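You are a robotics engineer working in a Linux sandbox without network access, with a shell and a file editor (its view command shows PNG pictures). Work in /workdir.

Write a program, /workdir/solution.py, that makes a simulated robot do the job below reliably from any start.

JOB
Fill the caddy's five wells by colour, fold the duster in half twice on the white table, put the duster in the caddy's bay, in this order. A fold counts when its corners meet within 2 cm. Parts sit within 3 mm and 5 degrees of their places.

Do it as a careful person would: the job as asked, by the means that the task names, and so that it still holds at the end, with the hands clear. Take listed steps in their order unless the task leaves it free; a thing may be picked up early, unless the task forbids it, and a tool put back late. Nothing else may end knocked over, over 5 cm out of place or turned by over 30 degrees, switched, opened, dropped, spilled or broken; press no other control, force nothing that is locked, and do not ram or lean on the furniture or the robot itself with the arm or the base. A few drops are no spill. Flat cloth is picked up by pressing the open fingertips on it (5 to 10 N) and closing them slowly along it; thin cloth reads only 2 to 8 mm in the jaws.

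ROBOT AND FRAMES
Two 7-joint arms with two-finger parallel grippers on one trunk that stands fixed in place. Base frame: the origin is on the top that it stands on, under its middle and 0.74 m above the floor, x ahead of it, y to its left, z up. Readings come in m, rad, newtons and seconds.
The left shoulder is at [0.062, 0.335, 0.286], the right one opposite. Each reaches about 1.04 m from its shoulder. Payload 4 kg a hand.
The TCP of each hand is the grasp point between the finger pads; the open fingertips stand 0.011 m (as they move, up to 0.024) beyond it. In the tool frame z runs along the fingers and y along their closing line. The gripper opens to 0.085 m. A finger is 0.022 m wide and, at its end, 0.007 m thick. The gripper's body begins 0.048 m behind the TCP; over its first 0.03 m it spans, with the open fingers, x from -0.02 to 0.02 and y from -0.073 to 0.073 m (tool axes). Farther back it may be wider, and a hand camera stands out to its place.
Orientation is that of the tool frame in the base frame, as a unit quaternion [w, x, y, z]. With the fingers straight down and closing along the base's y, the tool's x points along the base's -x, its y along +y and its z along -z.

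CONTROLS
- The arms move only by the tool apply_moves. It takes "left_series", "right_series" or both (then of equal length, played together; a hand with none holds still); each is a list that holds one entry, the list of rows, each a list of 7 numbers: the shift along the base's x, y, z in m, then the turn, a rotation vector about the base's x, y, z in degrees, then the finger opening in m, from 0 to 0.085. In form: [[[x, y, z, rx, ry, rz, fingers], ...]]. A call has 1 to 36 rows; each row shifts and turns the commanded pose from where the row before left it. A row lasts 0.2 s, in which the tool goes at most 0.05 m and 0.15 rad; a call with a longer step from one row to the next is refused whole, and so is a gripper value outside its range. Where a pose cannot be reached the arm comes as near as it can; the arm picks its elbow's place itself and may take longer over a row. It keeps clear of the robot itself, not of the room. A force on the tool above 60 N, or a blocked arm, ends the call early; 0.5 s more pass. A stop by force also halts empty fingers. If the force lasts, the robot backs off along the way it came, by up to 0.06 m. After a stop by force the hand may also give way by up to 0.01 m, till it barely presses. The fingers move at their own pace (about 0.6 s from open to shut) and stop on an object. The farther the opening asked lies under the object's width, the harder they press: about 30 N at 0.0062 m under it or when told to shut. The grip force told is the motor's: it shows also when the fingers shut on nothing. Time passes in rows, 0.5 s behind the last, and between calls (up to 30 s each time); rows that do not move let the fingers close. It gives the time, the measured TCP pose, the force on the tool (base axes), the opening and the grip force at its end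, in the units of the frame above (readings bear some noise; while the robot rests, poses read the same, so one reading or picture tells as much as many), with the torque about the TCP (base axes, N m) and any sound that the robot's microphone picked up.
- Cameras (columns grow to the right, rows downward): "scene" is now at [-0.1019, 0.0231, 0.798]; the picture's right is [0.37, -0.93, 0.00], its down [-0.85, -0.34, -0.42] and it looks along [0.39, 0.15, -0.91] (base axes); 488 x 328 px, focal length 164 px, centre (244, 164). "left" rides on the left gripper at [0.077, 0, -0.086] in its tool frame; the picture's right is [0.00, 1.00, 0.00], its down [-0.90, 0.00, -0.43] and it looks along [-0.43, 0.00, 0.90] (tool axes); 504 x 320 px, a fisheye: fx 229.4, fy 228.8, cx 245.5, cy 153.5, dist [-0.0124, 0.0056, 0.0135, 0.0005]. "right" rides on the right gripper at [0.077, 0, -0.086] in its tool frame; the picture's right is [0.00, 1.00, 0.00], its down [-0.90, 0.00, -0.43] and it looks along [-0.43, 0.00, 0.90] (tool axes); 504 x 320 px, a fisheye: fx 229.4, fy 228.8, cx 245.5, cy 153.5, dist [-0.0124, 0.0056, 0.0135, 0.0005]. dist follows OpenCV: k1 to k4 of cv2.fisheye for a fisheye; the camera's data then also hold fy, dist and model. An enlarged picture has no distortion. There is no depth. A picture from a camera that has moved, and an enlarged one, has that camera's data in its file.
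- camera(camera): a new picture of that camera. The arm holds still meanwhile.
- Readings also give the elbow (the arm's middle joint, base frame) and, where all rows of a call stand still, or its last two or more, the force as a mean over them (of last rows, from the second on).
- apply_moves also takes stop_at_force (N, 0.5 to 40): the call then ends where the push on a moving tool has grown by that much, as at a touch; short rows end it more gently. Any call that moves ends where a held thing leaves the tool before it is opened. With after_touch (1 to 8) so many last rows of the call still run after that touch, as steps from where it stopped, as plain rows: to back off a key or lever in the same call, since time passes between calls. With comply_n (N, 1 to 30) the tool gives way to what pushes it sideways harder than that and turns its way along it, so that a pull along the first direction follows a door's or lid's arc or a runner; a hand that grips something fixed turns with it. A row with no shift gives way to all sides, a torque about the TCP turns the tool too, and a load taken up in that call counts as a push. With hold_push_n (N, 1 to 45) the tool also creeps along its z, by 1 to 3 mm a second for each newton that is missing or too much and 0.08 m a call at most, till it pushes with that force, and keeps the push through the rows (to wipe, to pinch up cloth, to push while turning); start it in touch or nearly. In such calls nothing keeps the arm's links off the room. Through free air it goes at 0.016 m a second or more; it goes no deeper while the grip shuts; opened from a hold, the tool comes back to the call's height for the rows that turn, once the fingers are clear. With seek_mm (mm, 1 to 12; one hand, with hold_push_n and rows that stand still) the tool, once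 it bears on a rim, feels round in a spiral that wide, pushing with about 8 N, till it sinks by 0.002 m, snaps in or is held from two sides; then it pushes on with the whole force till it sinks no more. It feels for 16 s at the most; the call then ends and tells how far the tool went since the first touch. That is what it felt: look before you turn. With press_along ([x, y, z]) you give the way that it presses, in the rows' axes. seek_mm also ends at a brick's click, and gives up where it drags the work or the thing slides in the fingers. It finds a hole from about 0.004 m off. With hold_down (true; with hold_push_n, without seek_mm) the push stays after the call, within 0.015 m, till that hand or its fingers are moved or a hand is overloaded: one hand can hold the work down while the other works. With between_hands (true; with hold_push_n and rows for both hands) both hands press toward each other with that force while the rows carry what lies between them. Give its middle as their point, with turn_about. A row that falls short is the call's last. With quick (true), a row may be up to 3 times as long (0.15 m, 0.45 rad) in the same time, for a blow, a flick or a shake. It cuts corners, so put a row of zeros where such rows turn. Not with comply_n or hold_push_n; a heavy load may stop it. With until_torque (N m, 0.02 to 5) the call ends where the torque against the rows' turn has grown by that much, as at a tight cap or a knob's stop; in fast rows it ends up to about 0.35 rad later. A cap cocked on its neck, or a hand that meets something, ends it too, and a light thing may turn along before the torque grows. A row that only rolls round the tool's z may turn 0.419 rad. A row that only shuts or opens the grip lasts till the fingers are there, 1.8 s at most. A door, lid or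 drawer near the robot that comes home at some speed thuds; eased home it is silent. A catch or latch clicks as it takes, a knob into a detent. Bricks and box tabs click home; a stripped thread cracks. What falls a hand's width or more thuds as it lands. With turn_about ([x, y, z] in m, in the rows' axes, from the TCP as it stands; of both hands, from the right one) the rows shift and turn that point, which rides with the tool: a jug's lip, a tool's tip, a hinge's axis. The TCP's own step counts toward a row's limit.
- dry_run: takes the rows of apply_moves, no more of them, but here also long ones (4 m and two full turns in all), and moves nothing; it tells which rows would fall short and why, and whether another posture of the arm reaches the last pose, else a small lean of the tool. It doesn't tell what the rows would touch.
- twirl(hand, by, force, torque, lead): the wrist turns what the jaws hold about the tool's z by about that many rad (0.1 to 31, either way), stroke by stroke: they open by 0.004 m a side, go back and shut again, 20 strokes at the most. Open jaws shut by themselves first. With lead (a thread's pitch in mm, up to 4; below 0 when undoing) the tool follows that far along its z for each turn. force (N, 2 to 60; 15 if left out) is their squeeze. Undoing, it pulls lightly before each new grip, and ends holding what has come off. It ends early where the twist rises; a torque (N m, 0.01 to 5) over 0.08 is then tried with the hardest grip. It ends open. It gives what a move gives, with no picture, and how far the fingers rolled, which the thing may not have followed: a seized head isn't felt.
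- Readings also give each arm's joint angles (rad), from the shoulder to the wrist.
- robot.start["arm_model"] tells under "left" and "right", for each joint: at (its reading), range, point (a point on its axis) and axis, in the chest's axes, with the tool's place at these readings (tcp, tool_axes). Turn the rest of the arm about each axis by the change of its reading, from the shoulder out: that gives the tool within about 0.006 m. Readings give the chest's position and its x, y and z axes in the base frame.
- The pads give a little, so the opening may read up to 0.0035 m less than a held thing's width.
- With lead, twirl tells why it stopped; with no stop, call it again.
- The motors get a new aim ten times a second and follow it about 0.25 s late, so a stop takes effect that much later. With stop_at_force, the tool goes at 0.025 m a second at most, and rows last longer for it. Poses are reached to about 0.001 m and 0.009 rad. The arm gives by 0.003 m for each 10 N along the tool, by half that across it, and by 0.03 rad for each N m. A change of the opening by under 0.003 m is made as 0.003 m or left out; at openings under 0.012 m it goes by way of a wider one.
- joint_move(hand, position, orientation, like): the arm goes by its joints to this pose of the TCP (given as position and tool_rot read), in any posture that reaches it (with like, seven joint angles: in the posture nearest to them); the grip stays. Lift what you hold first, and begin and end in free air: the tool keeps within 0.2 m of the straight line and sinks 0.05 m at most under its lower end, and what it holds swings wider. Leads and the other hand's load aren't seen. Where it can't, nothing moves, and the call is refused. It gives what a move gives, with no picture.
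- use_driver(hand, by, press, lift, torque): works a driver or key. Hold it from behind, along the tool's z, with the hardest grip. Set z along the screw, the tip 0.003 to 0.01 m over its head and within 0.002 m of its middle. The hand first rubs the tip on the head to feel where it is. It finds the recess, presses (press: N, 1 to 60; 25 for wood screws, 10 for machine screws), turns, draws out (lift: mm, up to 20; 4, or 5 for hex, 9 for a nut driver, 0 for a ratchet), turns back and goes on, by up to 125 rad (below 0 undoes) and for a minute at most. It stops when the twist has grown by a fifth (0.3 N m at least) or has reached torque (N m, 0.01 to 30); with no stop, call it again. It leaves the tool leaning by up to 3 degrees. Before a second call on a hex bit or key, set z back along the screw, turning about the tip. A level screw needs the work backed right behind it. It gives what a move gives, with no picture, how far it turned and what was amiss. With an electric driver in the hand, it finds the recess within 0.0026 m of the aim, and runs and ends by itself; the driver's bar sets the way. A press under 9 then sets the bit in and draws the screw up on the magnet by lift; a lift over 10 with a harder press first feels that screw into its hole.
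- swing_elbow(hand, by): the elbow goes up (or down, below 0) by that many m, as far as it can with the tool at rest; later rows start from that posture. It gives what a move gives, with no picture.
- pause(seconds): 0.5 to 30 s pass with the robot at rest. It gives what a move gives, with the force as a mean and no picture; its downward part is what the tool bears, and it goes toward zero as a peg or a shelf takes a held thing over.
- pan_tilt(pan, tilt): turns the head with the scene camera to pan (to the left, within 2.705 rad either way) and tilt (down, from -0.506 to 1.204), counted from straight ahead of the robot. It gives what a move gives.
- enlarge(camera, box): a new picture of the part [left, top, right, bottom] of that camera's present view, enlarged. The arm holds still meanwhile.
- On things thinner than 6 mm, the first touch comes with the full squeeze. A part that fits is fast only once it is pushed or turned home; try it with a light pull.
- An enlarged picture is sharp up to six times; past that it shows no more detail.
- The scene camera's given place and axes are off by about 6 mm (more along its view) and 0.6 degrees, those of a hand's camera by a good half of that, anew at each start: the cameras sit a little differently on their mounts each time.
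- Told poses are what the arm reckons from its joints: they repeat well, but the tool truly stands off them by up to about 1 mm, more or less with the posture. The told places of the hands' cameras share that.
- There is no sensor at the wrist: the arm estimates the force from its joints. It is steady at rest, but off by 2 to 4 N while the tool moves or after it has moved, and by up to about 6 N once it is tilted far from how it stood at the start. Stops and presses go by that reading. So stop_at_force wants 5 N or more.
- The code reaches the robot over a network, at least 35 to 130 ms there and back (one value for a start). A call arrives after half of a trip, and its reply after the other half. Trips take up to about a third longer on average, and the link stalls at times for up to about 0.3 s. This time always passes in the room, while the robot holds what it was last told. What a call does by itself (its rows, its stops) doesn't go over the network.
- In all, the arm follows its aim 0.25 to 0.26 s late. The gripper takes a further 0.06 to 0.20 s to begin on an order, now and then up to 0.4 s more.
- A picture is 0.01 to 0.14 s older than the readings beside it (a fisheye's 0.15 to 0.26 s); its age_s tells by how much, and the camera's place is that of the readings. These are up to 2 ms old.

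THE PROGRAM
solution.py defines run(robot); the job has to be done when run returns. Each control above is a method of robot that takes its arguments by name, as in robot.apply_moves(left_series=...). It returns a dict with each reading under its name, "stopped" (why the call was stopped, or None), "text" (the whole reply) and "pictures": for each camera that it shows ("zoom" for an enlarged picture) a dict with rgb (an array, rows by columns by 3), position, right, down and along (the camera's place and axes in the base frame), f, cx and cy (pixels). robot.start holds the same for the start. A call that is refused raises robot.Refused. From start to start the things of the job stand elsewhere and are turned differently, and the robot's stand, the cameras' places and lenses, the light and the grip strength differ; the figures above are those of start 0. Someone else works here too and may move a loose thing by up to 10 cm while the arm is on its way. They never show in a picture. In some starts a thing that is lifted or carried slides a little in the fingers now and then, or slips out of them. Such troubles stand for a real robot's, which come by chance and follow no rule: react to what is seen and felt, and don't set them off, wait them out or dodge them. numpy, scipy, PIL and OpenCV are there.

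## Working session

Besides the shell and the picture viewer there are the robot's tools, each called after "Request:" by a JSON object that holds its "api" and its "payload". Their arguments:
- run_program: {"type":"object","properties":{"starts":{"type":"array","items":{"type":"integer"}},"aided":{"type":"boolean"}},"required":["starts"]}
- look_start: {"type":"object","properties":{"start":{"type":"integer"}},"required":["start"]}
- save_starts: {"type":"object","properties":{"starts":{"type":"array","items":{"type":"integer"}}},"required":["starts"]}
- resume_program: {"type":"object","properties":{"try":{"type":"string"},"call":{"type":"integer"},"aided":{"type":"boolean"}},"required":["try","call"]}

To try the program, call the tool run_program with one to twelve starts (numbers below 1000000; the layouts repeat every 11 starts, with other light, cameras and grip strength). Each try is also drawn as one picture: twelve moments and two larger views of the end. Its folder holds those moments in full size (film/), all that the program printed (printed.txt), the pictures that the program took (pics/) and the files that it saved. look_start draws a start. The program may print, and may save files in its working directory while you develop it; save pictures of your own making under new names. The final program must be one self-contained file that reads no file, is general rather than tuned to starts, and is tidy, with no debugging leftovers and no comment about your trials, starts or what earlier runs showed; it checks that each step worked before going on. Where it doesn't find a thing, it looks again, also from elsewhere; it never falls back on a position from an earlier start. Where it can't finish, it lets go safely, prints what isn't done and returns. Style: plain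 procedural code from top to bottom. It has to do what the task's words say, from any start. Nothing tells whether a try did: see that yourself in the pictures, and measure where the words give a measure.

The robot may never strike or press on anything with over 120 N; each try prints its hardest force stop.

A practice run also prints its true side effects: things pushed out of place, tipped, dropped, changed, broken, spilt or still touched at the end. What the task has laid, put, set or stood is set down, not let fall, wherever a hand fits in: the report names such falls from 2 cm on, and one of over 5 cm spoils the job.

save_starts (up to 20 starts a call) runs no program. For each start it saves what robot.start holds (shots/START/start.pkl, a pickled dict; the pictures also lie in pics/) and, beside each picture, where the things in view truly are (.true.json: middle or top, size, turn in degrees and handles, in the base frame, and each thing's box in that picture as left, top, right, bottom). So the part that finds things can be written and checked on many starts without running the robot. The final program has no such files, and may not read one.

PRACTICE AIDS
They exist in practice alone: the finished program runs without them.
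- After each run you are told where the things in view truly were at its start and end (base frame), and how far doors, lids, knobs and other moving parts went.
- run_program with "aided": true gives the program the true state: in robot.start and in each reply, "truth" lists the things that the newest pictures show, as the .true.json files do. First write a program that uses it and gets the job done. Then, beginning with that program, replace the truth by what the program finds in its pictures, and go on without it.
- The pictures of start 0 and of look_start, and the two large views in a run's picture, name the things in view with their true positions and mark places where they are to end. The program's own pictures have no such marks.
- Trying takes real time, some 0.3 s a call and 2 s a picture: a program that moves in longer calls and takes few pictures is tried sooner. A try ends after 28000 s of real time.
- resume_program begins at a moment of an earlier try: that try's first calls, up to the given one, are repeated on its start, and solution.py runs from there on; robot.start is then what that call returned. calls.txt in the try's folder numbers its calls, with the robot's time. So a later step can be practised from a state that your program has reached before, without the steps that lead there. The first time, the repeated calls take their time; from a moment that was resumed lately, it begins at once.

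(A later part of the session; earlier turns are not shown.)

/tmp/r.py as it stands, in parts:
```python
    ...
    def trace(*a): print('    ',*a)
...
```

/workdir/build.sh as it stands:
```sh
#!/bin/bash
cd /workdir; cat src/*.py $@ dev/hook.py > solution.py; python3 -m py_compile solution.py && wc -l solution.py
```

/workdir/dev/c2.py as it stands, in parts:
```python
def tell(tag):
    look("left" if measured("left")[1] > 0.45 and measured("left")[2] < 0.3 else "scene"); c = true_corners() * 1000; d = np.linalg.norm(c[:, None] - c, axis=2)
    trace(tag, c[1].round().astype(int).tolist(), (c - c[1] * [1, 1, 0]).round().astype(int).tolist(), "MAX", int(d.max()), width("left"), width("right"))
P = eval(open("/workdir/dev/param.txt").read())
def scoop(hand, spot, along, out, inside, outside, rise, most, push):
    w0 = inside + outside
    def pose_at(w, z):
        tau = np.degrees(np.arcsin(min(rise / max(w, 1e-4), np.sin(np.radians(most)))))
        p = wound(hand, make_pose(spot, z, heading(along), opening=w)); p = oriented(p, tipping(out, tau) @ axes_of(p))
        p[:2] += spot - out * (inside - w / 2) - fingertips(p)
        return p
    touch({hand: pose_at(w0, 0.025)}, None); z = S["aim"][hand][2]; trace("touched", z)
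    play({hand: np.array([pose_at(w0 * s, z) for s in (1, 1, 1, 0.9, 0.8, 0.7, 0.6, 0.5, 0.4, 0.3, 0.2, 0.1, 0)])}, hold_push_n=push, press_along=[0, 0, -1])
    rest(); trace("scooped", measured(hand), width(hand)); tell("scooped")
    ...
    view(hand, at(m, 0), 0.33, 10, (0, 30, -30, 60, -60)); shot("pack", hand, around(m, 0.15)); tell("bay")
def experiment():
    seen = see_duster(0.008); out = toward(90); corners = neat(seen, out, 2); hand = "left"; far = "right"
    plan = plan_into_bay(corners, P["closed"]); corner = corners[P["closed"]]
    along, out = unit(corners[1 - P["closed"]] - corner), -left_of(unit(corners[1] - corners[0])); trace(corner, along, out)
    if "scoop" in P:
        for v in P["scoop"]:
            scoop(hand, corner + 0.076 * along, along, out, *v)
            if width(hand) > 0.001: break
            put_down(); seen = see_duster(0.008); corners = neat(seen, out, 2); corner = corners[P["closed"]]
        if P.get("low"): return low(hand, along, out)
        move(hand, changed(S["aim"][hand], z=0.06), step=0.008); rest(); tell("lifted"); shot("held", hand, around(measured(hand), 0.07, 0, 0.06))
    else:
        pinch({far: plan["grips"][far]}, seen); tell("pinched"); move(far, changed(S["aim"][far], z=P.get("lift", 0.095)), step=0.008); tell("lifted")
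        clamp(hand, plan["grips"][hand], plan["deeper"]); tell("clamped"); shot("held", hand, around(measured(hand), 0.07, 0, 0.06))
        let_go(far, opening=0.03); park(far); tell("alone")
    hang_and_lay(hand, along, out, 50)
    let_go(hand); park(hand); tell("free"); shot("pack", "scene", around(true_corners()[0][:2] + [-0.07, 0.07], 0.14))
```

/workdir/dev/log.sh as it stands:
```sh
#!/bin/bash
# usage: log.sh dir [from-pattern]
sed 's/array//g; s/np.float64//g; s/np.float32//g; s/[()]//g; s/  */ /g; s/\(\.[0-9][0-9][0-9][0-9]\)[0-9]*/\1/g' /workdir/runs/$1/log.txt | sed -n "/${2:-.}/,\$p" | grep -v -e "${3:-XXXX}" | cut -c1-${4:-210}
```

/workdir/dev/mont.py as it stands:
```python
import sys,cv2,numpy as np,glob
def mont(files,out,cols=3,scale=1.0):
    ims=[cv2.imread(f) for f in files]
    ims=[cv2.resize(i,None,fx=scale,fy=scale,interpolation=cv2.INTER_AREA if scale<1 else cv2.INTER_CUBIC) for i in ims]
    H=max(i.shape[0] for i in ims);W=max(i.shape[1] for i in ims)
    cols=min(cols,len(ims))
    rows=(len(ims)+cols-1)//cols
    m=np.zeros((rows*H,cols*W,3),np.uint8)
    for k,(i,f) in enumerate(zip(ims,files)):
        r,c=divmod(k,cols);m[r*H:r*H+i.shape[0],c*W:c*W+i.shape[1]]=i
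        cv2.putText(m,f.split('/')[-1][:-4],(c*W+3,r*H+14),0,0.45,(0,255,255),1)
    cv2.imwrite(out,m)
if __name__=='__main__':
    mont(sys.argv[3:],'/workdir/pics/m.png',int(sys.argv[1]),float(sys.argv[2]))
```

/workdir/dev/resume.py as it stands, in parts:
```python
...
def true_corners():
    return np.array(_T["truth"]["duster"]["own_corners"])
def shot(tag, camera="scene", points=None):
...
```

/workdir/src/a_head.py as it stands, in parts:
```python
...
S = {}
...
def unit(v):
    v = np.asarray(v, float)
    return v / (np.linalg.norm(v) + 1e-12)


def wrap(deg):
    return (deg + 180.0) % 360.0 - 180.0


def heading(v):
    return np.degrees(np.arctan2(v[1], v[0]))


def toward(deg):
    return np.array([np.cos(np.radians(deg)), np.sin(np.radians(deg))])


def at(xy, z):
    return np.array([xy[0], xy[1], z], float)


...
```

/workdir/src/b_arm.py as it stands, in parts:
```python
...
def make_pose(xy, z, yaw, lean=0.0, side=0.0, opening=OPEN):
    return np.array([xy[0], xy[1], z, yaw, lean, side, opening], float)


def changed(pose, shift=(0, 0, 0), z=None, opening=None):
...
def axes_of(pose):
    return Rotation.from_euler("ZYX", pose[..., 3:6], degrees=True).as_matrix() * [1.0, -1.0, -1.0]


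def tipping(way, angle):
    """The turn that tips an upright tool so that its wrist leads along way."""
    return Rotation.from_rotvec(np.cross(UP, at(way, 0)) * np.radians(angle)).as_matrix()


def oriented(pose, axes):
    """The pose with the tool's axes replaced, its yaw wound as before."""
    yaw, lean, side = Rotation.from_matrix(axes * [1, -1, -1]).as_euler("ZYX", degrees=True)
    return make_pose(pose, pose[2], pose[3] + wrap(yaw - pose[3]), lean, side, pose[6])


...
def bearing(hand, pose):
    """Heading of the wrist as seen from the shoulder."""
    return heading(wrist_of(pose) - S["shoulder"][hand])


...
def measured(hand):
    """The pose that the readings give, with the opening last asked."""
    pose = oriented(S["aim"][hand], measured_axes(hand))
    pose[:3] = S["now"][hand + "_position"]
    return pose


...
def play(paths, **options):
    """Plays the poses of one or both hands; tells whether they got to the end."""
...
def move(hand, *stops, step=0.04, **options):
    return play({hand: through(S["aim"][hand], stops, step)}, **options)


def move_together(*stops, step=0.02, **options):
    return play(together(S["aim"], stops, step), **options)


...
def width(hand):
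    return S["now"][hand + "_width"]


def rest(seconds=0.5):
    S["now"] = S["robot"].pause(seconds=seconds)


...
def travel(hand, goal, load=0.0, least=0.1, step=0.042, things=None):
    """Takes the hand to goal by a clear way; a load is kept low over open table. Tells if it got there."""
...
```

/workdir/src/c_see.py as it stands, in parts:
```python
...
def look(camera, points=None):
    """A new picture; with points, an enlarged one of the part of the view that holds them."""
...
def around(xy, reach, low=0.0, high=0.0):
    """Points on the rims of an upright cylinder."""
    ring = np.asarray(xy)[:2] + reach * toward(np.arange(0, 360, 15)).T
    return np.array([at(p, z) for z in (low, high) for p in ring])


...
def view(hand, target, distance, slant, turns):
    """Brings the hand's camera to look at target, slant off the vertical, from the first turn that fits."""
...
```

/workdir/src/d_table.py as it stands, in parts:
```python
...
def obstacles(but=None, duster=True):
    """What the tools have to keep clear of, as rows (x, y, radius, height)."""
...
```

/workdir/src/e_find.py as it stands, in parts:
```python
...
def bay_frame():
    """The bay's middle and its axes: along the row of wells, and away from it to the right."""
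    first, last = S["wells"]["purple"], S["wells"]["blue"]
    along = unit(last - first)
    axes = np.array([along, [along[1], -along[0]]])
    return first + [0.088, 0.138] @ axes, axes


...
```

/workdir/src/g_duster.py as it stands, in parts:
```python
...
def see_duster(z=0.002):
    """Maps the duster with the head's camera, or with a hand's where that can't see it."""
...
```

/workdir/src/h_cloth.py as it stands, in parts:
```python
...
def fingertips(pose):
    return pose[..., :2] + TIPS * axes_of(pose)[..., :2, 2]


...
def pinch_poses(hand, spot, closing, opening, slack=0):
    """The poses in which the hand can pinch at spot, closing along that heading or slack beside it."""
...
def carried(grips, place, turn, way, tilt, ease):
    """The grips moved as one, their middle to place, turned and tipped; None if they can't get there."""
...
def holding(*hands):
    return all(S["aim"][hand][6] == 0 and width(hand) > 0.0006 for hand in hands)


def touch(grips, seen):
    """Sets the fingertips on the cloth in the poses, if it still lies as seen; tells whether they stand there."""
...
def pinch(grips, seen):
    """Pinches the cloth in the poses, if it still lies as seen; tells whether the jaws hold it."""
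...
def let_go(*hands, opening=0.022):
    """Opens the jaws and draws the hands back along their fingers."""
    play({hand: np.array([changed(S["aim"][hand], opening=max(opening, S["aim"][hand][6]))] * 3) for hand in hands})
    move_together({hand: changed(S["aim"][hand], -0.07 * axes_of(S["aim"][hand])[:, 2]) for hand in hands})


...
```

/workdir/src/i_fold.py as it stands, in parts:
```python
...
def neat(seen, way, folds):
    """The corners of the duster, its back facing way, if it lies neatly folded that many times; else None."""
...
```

View /workdir/pics/m.png

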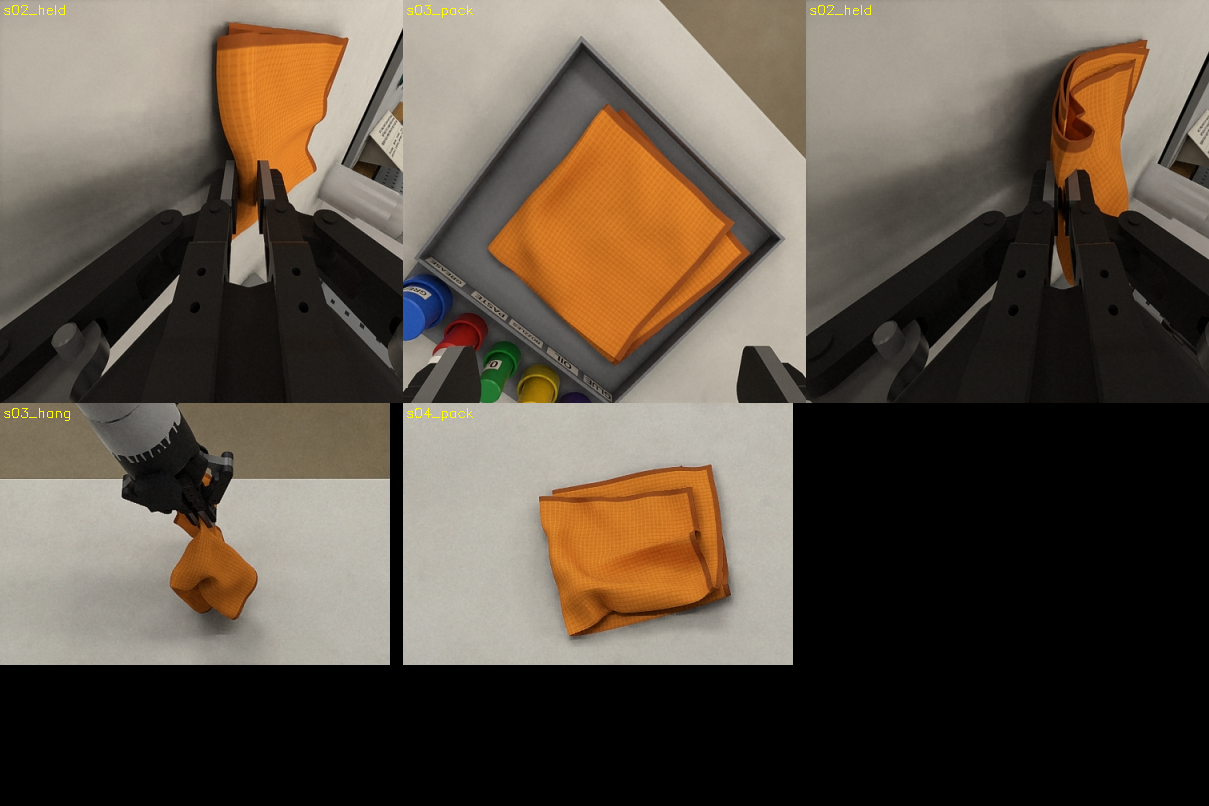

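```bash
cd /workdir; python3 - <<'E'
p='dev/c2.py'; s=open(p).read()
s=s[:s.index('def scoop')]+'''def experiment():
    seen = see_duster(0.008); out = toward(90); corners = neat(seen, out, 2); hand = "left"
    closed = corners[P["closed"]]; tip = corners[P["closed"] - 2]; inward = unit(closed - tip); trace(tip, inward)
    spot = tip + P["inset"] * inward
    pose = min(pinch_poses(hand, spot, heading(inward) + P.get("turn", 0), P["w"]), key=lambda p: abs(p[3] - bearing(hand, p)))
    pinch({hand: pose}, seen); tell("pinched"); shot("held", hand, around(measured(hand), 0.07, 0, 0.06))
    g = {hand: S["aim"][hand].copy()}; m = bay_frame()[0]; way = toward(P["way"]); turn = wrap(P["way"] - heading(-inward))
    move_together(carried(g, at(spot + 0.06 * inward, 0.2), 0, way, 0, 30), step=0.015); rest(); tell("hang")
    shot("hang", "scene", around(measured(hand)[:2], 0.13, 0.03, 0.2))
    if not holding(hand): return
    stops = [carried(g, at(m + a * way, z), turn, way, t, 30) for a, z, t in P["lay"]]
    travel(hand, stops[0][hand], load=0.19, least=0.2, step=0.025, things=obstacles(duster=False)); rest()
    move_together(*stops[1:], step=0.015); tell("end"); let_go(hand, opening=0.03)
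    view(hand, at(m, 0), 0.33, 10, (0, 30, -30, 60, -60)); shot("pack", hand, around(m, 0.15)); tell("bay")
'''
open(p,'w').write(s)
E
echo 'dict(closed=1,inset=0.058,w=0.06,way=45,lay=((-0.1,0.23,0),(-0.1,0.185,0),(-0.06,0.15,0),(0,0.09,0),(0.04,0.05,0),(0.06,0.036,0)))' > dev/param.txt; ./build.sh dev/resume.py dev/c2.py
```

```text
2294 solution.py
```

Request:
{"api": "resume_program", "payload": {"try": "056_start4", "call": 460, "aided": true}}

```text
start 4: the program ran to its end; ended at 856 s after 28 calls; force stops 0; side effects: none; picture: runs/060_start4/film.png
truly, at the start (base frame, m): glue stick middle [0.225, -0.04, 0.046], turned -166.0 degrees; oil bottle middle [0.364, 0.069, 0.044], turned -101.0 degrees; nozzle tube middle [0.066, -0.2, 0.031], turned 100.0 degrees; paste bottle middle [0.392, -0.232, 0.035], turned -137.0 degrees; grease pot middle [0.186, 0.043, 0.025], turned 23.0 degrees; duster middle [0.295, 0.25, 0.021], its own corners [[0.33, 0.265, 0.001], [0.254, 0.355, 0.001], [0.351, 0.279, 0.001], [0.233, 0.133, 0.001]], 24% lying open; white table top [0.14, 0.25, 0.0], turned -90.0 degrees; caddy's bay top [0.323, 0.575, 0.004], turned -90.0 degrees; care caddy middle [0.29, 0.575, 0.011], turned 90.0 degrees
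truly, at the end (base frame, m): glue stick middle [0.189, 0.484, 0.05], turned -10.0 degrees; oil bottle middle [0.189, 0.527, 0.048], turned -32.0 degrees; nozzle tube middle [0.189, 0.569, 0.035], turned 159.0 degrees; paste bottle middle [0.188, 0.609, 0.039], turned -48.0 degrees; grease pot middle [0.188, 0.655, 0.029], turned 134.0 degrees; duster middle [0.324, 0.584, 0.013], its own corners [[0.301, 0.666, 0.005], [0.392, 0.63, 0.005], [0.402, 0.657, 0.008], [0.386, 0.662, 0.006]], 25% lying open; white table top [0.14, 0.25, 0.0], turned -90.0 degrees; caddy's bay top [0.325, 0.573, 0.004], turned -90.0 degrees; care caddy middle [0.293, 0.573, 0.011], turned 90.0 degrees
```

```bash
cd /workdir; dev/log.sh 060_start4; python3 dev/mont.py 3 1 runs/060_start4/s*_held.png runs/060_start4/s*_hang.png runs/060_start4/s*_pack.png
```

```text
[460 813s] restored /workdir/runs/056_start4/at460.pkl
[462 813s] TRUE 1 seen [[381, -72, 1], [383, -80, 3], [386, -81, 6], [390, -68, 9]] 0.27 dist [4, 8, 11, 13, 14, 15]
[462 813s] neat 2 [0.1545 0.1554 0.1644 0.1644] 0.2655
[462 813s] [ 0.3895 -0.0824] [-0.6829 0.7305]
[466 820s] unmoved 0 5933
[470 832s] pinched ['left', 0.0285, 0.0068]
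[471 832s] pinched [365, -61, 1] [[-1, 6, 0], [0, 0, 1], [2, -1, 2], [9, 9, 5]] MAX 13 0.0068 0.022
[472 832s] shot 2 held [[0.364, -0.055, 0.0], [0.365, -0.061, 0.001], [0.367, -0.062, 0.002], [0.374, -0.052, 0.005]] 0.22 0.032
[475 837s] hang [320, -6, 137] [[77, -54, 4], [0, 0, 137], [-5, -1, 142], [7, 5, 160]] MAX 180 0.0036 0.022
[476 837s] shot 3 hang [[0.397, -0.06, 0.004], [0.32, -0.006, 0.137], [0.315, -0.007, 0.142], [0.327, -0.001, 0.16]] 0.18 0.196
[481 848s] end [383, 628, 5] [[-82, 37, 5], [0, 0, 5], [5, 6, 5], [-5, 13, 9]] MAX 92 0.0036 0.022
[487 856s] shot 4 pack [[0.301, 0.666, 0.005], [0.392, 0.63, 0.005], [0.402, 0.657, 0.008], [0.386, 0.662, 0.006]] 0.25 0.037
[488 856s] bay [392, 630, 5] [[-91, 36, 5], [0, 0, 5], [10, 27, 8], [-6, 32, 6]] MAX 101 0.0848 0.022
[488 856s] END wall 105.5564 cpu 0.9456
```

View /workdir/pics/m.png

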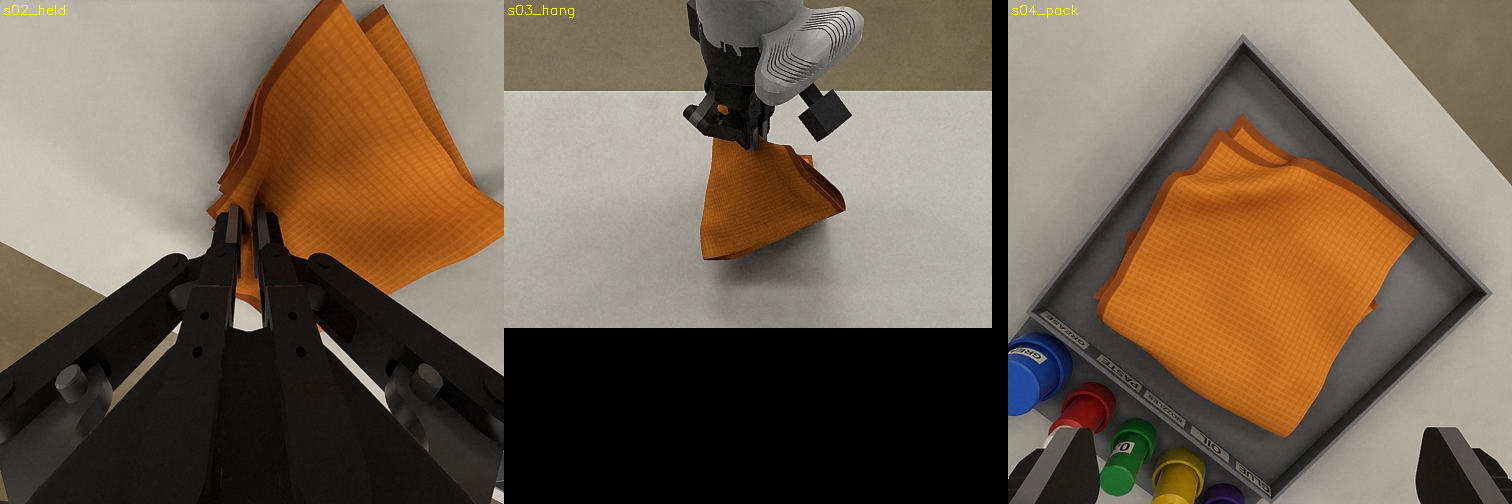

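```bash
cd /workdir; cat > dev/c2.py <<'E'
def tell(tag):
    look("left" if measured("left")[1] > 0.45 and measured("left")[2] < 0.3 else "scene"); c = true_corners() * 1000; d = np.linalg.norm(c[:, None] - c, axis=2)
    trace(tag, c[1].round().astype(int).tolist(), (c - c[1] * [1, 1, 0]).round().astype(int).tolist(), "MAX", int(d.max()), width("left"), width("right"))
_lines = open("/workdir/dev/param.txt").read().strip().split("\n")
P = eval(_lines[0]); open("/workdir/dev/param.txt", "w").write("\n".join(_lines[1:] or _lines))
def scoop(hand, spot, along, out, inside, outside, rise, most, push):
    w0 = inside + outside
    def pose_at(w, z):
        tau = np.degrees(np.arcsin(min(rise / max(w, 1e-4), np.sin(np.radians(most)))))
        p = min(pinch_poses(hand, spot, heading(out), w), key=lambda p: abs(p[3] - bearing(hand, p))); p[2] = z; p = oriented(p, tipping(out, tau) @ axes_of(p))
        p[:2] += spot - out * (inside - w / 2) - fingertips(p)
        return p
    touch({hand: pose_at(w0, 0.025)}, None); z = S["aim"][hand][2]; trace("touched", z)
    play({hand: np.array([pose_at(w0 * s, z) for s in (1, 1, 1, 0.9, 0.8, 0.7, 0.6, 0.5, 0.4, 0.3, 0.2, 0.1, 0)])}, hold_push_n=push, press_along=[0, 0, -1])
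    rest(); trace("scooped", measured(hand), width(hand))
def experiment():
    trace(P)
    seen = see_duster(0.008); out = toward(90); corners = neat(seen, out, 2); hand = "left"
    closed = corners[1]; tip = corners[-1]; inward = unit(closed - tip); trace(tip, inward)
    if "scoop" in P:
        spot = tip + P["at"]; scoop(hand, spot, None, toward(P["out"]), *P["scoop"])
    else:
        spot = tip + P["inset"] * inward
        pose = min(pinch_poses(hand, spot, heading(inward) + P.get("turn", 0), P["w"]), key=lambda p: abs(p[3] - bearing(hand, p)))
        touch({hand: pose}, None)
        play({hand: np.array([changed(S["aim"][hand], opening=pose[6] * share) for share in (1, 1, 1, 0.9, 0.8, 0.7, 0.6, 0.5, 0.4, 0.3, 0)])}, hold_push_n=P.get("push", 7), press_along=[0, 0, -1]); rest()
    tell("pinched"); shot("held", hand, around(measured(hand), 0.07, 0, 0.06))
    g = {hand: S["aim"][hand].copy()}; m = bay_frame()[0]
    move_together(carried(g, at(spot + 0.06 * inward, 0.2), 0, inward, 0, 30), step=0.015); rest(); tell("hang")
    shot("hang", "scene", around(measured(hand)[:2], 0.13, 0.03, 0.2))
    if not holding(hand) or "lay" not in P: return
    way = toward(P["way"]); turn = wrap(P["way"] - heading(-inward))
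    stops = [carried(g, at(m + a * way, z), turn, way, t, 30) for a, z, t in P["lay"]]
    travel(hand, stops[0][hand], load=0.19, least=0.2, step=0.025, things=obstacles(duster=False)); rest()
    move_together(*stops[1:], step=0.015); tell("end"); let_go(hand, opening=0.03)
    view(hand, at(m, 0), 0.33, 10, (0, 30, -30, 60, -60)); shot("pack", hand, around(m, 0.15)); tell("bay")
E
cat > dev/param.txt <<'E'
dict(inset=0.068,w=0.08,push=10)
dict(inset=0.048,w=0.06,turn=90,push=10)
dict(at=(-0.003,0.03),out=0,scoop=(0.045,0.012,0.003,15,8))
E
./build.sh dev/resume.py dev/c2.py
```

```text
2312 solution.py
```

Request:
{"api": "resume_program", "payload": {"try": "056_start4", "call": 460, "aided": true}}

```text
start 4: the program ran to its end; ended at 835 s after 15 calls; force stops 0; side effects: ck cloth is still touched; picture: runs/061_start4/film.png
truly, at the start (base frame, m): glue stick middle [0.225, -0.04, 0.046], turned -166.0 degrees; oil bottle middle [0.364, 0.069, 0.044], turned -101.0 degrees; nozzle tube middle [0.066, -0.2, 0.031], turned 100.0 degrees; paste bottle middle [0.392, -0.232, 0.035], turned -137.0 degrees; grease pot middle [0.186, 0.043, 0.025], turned 23.0 degrees; duster middle [0.295, 0.25, 0.021], its own corners [[0.33, 0.265, 0.001], [0.254, 0.355, 0.001], [0.351, 0.279, 0.001], [0.233, 0.133, 0.001]], 24% lying open; white table top [0.14, 0.25, 0.0], turned -90.0 degrees; caddy's bay top [0.323, 0.575, 0.004], turned -90.0 degrees; care caddy middle [0.29, 0.575, 0.011], turned 90.0 degrees
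truly, at the end (base frame, m): glue stick middle [0.189, 0.484, 0.05], turned -10.0 degrees; oil bottle middle [0.189, 0.527, 0.048], turned -32.0 degrees; nozzle tube middle [0.189, 0.569, 0.035], turned 159.0 degrees; paste bottle middle [0.188, 0.609, 0.039], turned -48.0 degrees; grease pot middle [0.188, 0.655, 0.029], turned 134.0 degrees; duster middle [0.296, 0.014, 0.141], its own corners [[0.298, -0.01, 0.137], [0.309, -0.007, 0.145], [0.311, -0.006, 0.147], [0.32, 0.007, 0.154]], 13% lying open; white table top [0.14, 0.25, 0.0], turned -90.0 degrees; caddy's bay top [0.325, 0.573, 0.004], turned -90.0 degrees
```

Request:
{"api": "resume_program", "payload": {"try": "056_start4", "call": 460, "aided": true}}

```text
start 4: the program ran to its end; ended at 833 s after 15 calls; force stops 0; side effects: ck cloth is still touched; picture: runs/062_start4/film.png
truly, at the start (base frame, m): glue stick middle [0.225, -0.04, 0.046], turned -166.0 degrees; oil bottle middle [0.364, 0.069, 0.044], turned -101.0 degrees; nozzle tube middle [0.066, -0.2, 0.031], turned 100.0 degrees; paste bottle middle [0.392, -0.232, 0.035], turned -137.0 degrees; grease pot middle [0.186, 0.043, 0.025], turned 23.0 degrees; duster middle [0.295, 0.25, 0.021], its own corners [[0.33, 0.265, 0.001], [0.254, 0.355, 0.001], [0.351, 0.279, 0.001], [0.233, 0.133, 0.001]], 24% lying open; white table top [0.14, 0.25, 0.0], turned -90.0 degrees; caddy's bay top [0.323, 0.575, 0.004], turned -90.0 degrees; care caddy middle [0.29, 0.575, 0.011], turned 90.0 degrees
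truly, at the end (base frame, m): glue stick middle [0.189, 0.484, 0.05], turned -10.0 degrees; oil bottle middle [0.189, 0.527, 0.048], turned -32.0 degrees; nozzle tube middle [0.189, 0.569, 0.035], turned 159.0 degrees; paste bottle middle [0.188, 0.609, 0.039], turned -48.0 degrees; grease pot middle [0.188, 0.655, 0.029], turned 134.0 degrees; duster middle [0.31, -0.004, 0.04], its own corners [[0.383, -0.074, 0.001], [0.385, -0.08, 0.004], [0.377, -0.069, 0.031], [0.323, -0.012, 0.199]], 19% lying open; white table top [0.14, 0.25, 0.0], turned -90.0 degrees; caddy's bay top [0.325, 0.573, 0.004], turned -90.0 degrees
```

Request:
{"api": "resume_program", "payload": {"try": "056_start4", "call": 460, "aided": true}}

```text
start 4: the program ran to its end; ended at 831 s after 15 calls; force stops 0; side effects: ck cloth is still touched; picture: runs/063_start4/film.png
truly, at the start (base frame, m): glue stick middle [0.225, -0.04, 0.046], turned -166.0 degrees; oil bottle middle [0.364, 0.069, 0.044], turned -101.0 degrees; nozzle tube middle [0.066, -0.2, 0.031], turned 100.0 degrees; paste bottle middle [0.392, -0.232, 0.035], turned -137.0 degrees; grease pot middle [0.186, 0.043, 0.025], turned 23.0 degrees; duster middle [0.295, 0.25, 0.021], its own corners [[0.33, 0.265, 0.001], [0.254, 0.355, 0.001], [0.351, 0.279, 0.001], [0.233, 0.133, 0.001]], 24% lying open; white table top [0.14, 0.25, 0.0], turned -90.0 degrees; caddy's bay top [0.323, 0.575, 0.004], turned -90.0 degrees; care caddy middle [0.29, 0.575, 0.011], turned 90.0 degrees
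truly, at the end (base frame, m): glue stick middle [0.189, 0.484, 0.05], turned -10.0 degrees; oil bottle middle [0.189, 0.527, 0.048], turned -32.0 degrees; nozzle tube middle [0.189, 0.569, 0.035], turned 159.0 degrees; paste bottle middle [0.188, 0.609, 0.039], turned -48.0 degrees; grease pot middle [0.188, 0.655, 0.029], turned 134.0 degrees; duster middle [0.333, 0.026, 0.129], its own corners [[0.35, -0.023, 0.156], [0.345, -0.031, 0.173], [0.345, -0.035, 0.174], [0.349, -0.009, 0.21]], 11% lying open; white table top [0.14, 0.25, 0.0], turned -90.0 degrees; caddy's bay top [0.325, 0.573, 0.004], turned -90.0 degrees
```

```bash
cd /workdir; for r in 061 062 063; do dev/log.sh ${r}_start4 . "TRUE\|restored\|neat\|shot"; done; python3 dev/mont.py 3 0.9 runs/06[123]_start4/s*_held.png runs/06[123]_start4/s*_hang.png
```

```text
[460 813s] {'inset': 0.068, 'w': 0.08, 'push': 10}
[462 813s] [ 0.3895 -0.0824] [-0.6829 0.7305]
[470 830s] pinched [358, -56, 1] [[-1, 7, 0], [0, 0, 1], [2, -1, 2], [9, 10, 5]] MAX 14 0.0088 0.022
[474 835s] hang [309, -7, 145] [[-11, -3, 137], [0, 0, 145], [2, 1, 147], [11, 14, 154]] MAX 32 0.0056 0.022
[475 835s] END wall 56.2621 cpu 0.6256
[460 813s] {'inset': 0.048, 'w': 0.06, 'turn': 90, 'push': 10}
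[462 813s] [ 0.3895 -0.0824] [-0.6829 0.7305]
[470 828s] pinched [386, -85, 3] [[-1, 6, 1], [0, 0, 3], [-23, 19, 27], [-18, 27, 33]] MAX 44 0.012 0.022
[474 833s] hang [385, -80, 4] [[-2, 6, 1], [0, 0, 4], [-8, 11, 31], [-62, 68, 199]] MAX 215 0.012 0.022
[475 833s] END wall 55.5786 cpu 0.5903
[460 813s] {'at': -0.003, 0.03, 'out': 0, 'scoop': 0.045, 0.012, 0.003, 15, 8}
[462 813s] [ 0.3895 -0.0824] [-0.6829 0.7305]
[467 822s] touched 0.0231
[469 827s] scooped [ 0.3492 -0.053 0.0263 -89.7486 -0.0492 -14.7023 0. ] 0.008
[470 827s] pinched [356, -74, 8] [[-6, 5, 1], [0, 0, 8], [6, 2, 6], [-4, 20, 42]] MAX 43 0.008 0.022
[474 831s] hang [345, -31, 173] [[5, 8, 156], [0, 0, 173], [0, -4, 174], [4, 22, 210]] MAX 55 0.0068 0.022
[475 831s] END wall 47.5091 cpu 0.6444
```

View /workdir/pics/m.png

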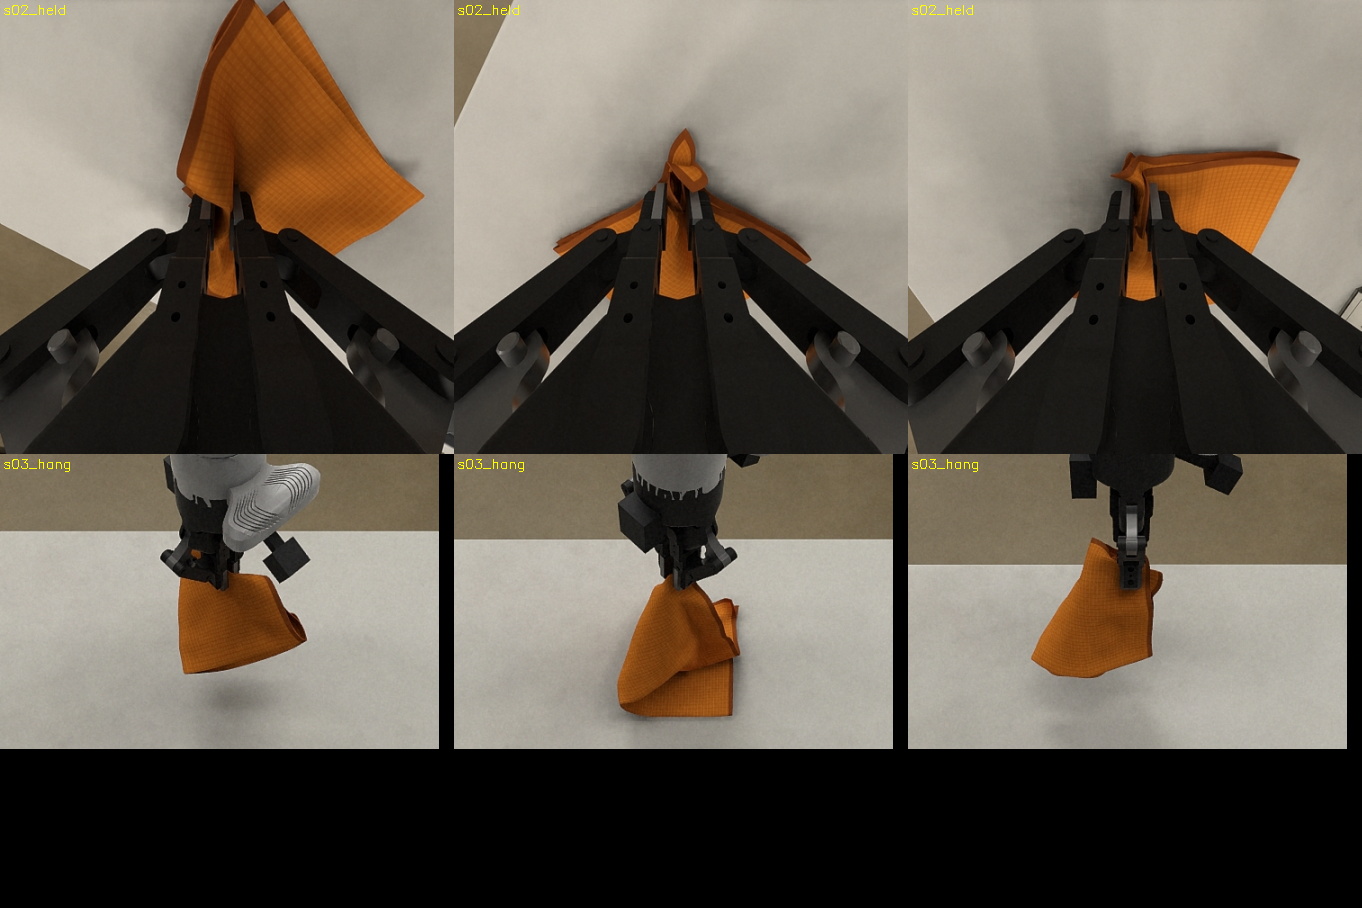

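```bash
cd /workdir; python3 - <<'E'
p='dev/c2.py'; s=open(p).read()
s=s.replace('''tell("end"); let_go(hand, opening=0.03)''','''tell("end"); shot("low", hand, around(measured(hand), 0.07, 0, 0.06))
    move(hand, changed(S["aim"][hand], z=0.01), step=0.004, stop_at_force=5); tell("down"); now = S["aim"][hand]
    play({hand: np.array([changed(now, t * P["fwd"] * way, opening=t * P["open"]) for t in np.append([0] * 3, np.linspace(0, 1, 17))])}, hold_push_n=P["push2"], press_along=[0, 0, -1])
    tell("spread"); move(hand, changed(S["aim"][hand], z=0.09))''')
s=s.replace('''turn = wrap(P["way"] - heading(-inward))''','''turn = wrap(P["way"] - heading(-inward)); turn += 360 * np.round((bearing(hand, make_pose(m, 0.1, 0)) - g[hand][3] - turn) / 360); trace(turn, g)''')
open(p,'w').write(s)
E
cat > dev/param.txt <<'E'
dict(inset=0.068,w=0.08,push=10,way=135,fwd=0.018,open=0.084,push2=8,lay=((-0.1,0.2,0),(-0.1,0.155,0),(-0.06,0.125,0),(0,0.09,-10),(0.035,0.072,-25),(0.03,0.05,-25),(0.025,0.04,0)))
E
./build.sh dev/resume.py dev/c2.py
```

```text
2315 solution.py
```

Request:
{"api": "resume_program", "payload": {"try": "056_start4", "call": 460, "aided": true}}

```text
start 4: the program ran to its end; ended at 859 s after 31 calls; force stops 0; side effects: none; picture: runs/064_start4/film.png
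truly, at the start (base frame, m): glue stick middle [0.225, -0.04, 0.046], turned -166.0 degrees; oil bottle middle [0.364, 0.069, 0.044], turned -101.0 degrees; nozzle tube middle [0.066, -0.2, 0.031], turned 100.0 degrees; paste bottle middle [0.392, -0.232, 0.035], turned -137.0 degrees; grease pot middle [0.186, 0.043, 0.025], turned 23.0 degrees; duster middle [0.295, 0.25, 0.021], its own corners [[0.33, 0.265, 0.001], [0.254, 0.355, 0.001], [0.351, 0.279, 0.001], [0.233, 0.133, 0.001]], 24% lying open; white table top [0.14, 0.25, 0.0], turned -90.0 degrees; caddy's bay top [0.323, 0.575, 0.004], turned -90.0 degrees; care caddy middle [0.29, 0.575, 0.011], turned 90.0 degrees
truly, at the end (base frame, m): glue stick middle [0.189, 0.484, 0.05], turned -10.0 degrees; oil bottle middle [0.189, 0.527, 0.048], turned -32.0 degrees; nozzle tube middle [0.189, 0.569, 0.035], turned 159.0 degrees; paste bottle middle [0.188, 0.609, 0.039], turned -48.0 degrees; grease pot middle [0.188, 0.655, 0.029], turned 134.0 degrees; duster middle [0.307, 0.597, 0.011], its own corners [[0.244, 0.657, 0.005], [0.244, 0.657, 0.009], [0.243, 0.659, 0.014], [0.24, 0.646, 0.018]], 24% lying open; white table top [0.14, 0.25, 0.0], turned -90.0 degrees; caddy's bay top [0.325, 0.573, 0.004], turned -90.0 degrees; care caddy middle [0.293, 0.573, 0.011], turned 90.0 degrees
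```

```bash
cd /workdir; for r in 064; do dev/log.sh ${r}_start4 . "TRUE\|restored\|neat\|shot"; done; python3 dev/mont.py 3 0.9 runs/064_start4/s*_hang.png runs/064_start4/s*_low.png runs/064_start4/s*_pack.png
```

```text
[460 813s] {'inset': 0.068, 'w': 0.08, 'push': 10, 'way': 135, 'fwd': 0.018, 'open': 0.084, 'push2': 8, 'lay': -0.1, 0.2, 0, -0.1, 0.155, 0, -0.06, 0.125, 0, 0, 0.09, -10, 0.035, 0.072, -25, 0.03, 0.05, -25, 0.
[462 813s] [ 0.3895 -0.0824] [-0.6829 0.7305]
[470 830s] pinched [358, -56, 1] [[-1, 7, 0], [0, 0, 1], [2, -1, 2], [9, 10, 5]] MAX 14 0.0088 0.022
[474 835s] hang [310, -6, 145] [[-12, -3, 137], [0, 0, 145], [1, 0, 147], [10, 14, 153]] MAX 32 0.0056 0.022
[475 835s] 181.9283 {'left': [ 0.3438, -0.0343, 0.0283, -136.9252, 0.3676, 1.254 , 0. ]}
[480 848s] end [293, 620, 14] [[-2, 8, 5], [0, 0, 14], [2, -3, 20], [-3, -11, 15]] MAX 21 0.0052 0.022
[483 850s] down [293, 622, 9] [[-1, 7, 5], [0, 0, 9], [1, -3, 16], [-4, -13, 11]] MAX 21 0.0052 0.022
[485 854s] spread [251, 656, 9] [[0, 5, 5], [0, 0, 9], [0, -1, 11], [-3, -10, 10]] MAX 16 0.0856 0.022
[491 858s] bay [244, 657, 9] [[0, 0, 5], [0, 0, 9], [-1, 2, 14], [-4, -11, 18]] MAX 17 0.084 0.022
[491 858s] END wall 152.3557 cpu 1.1583
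```

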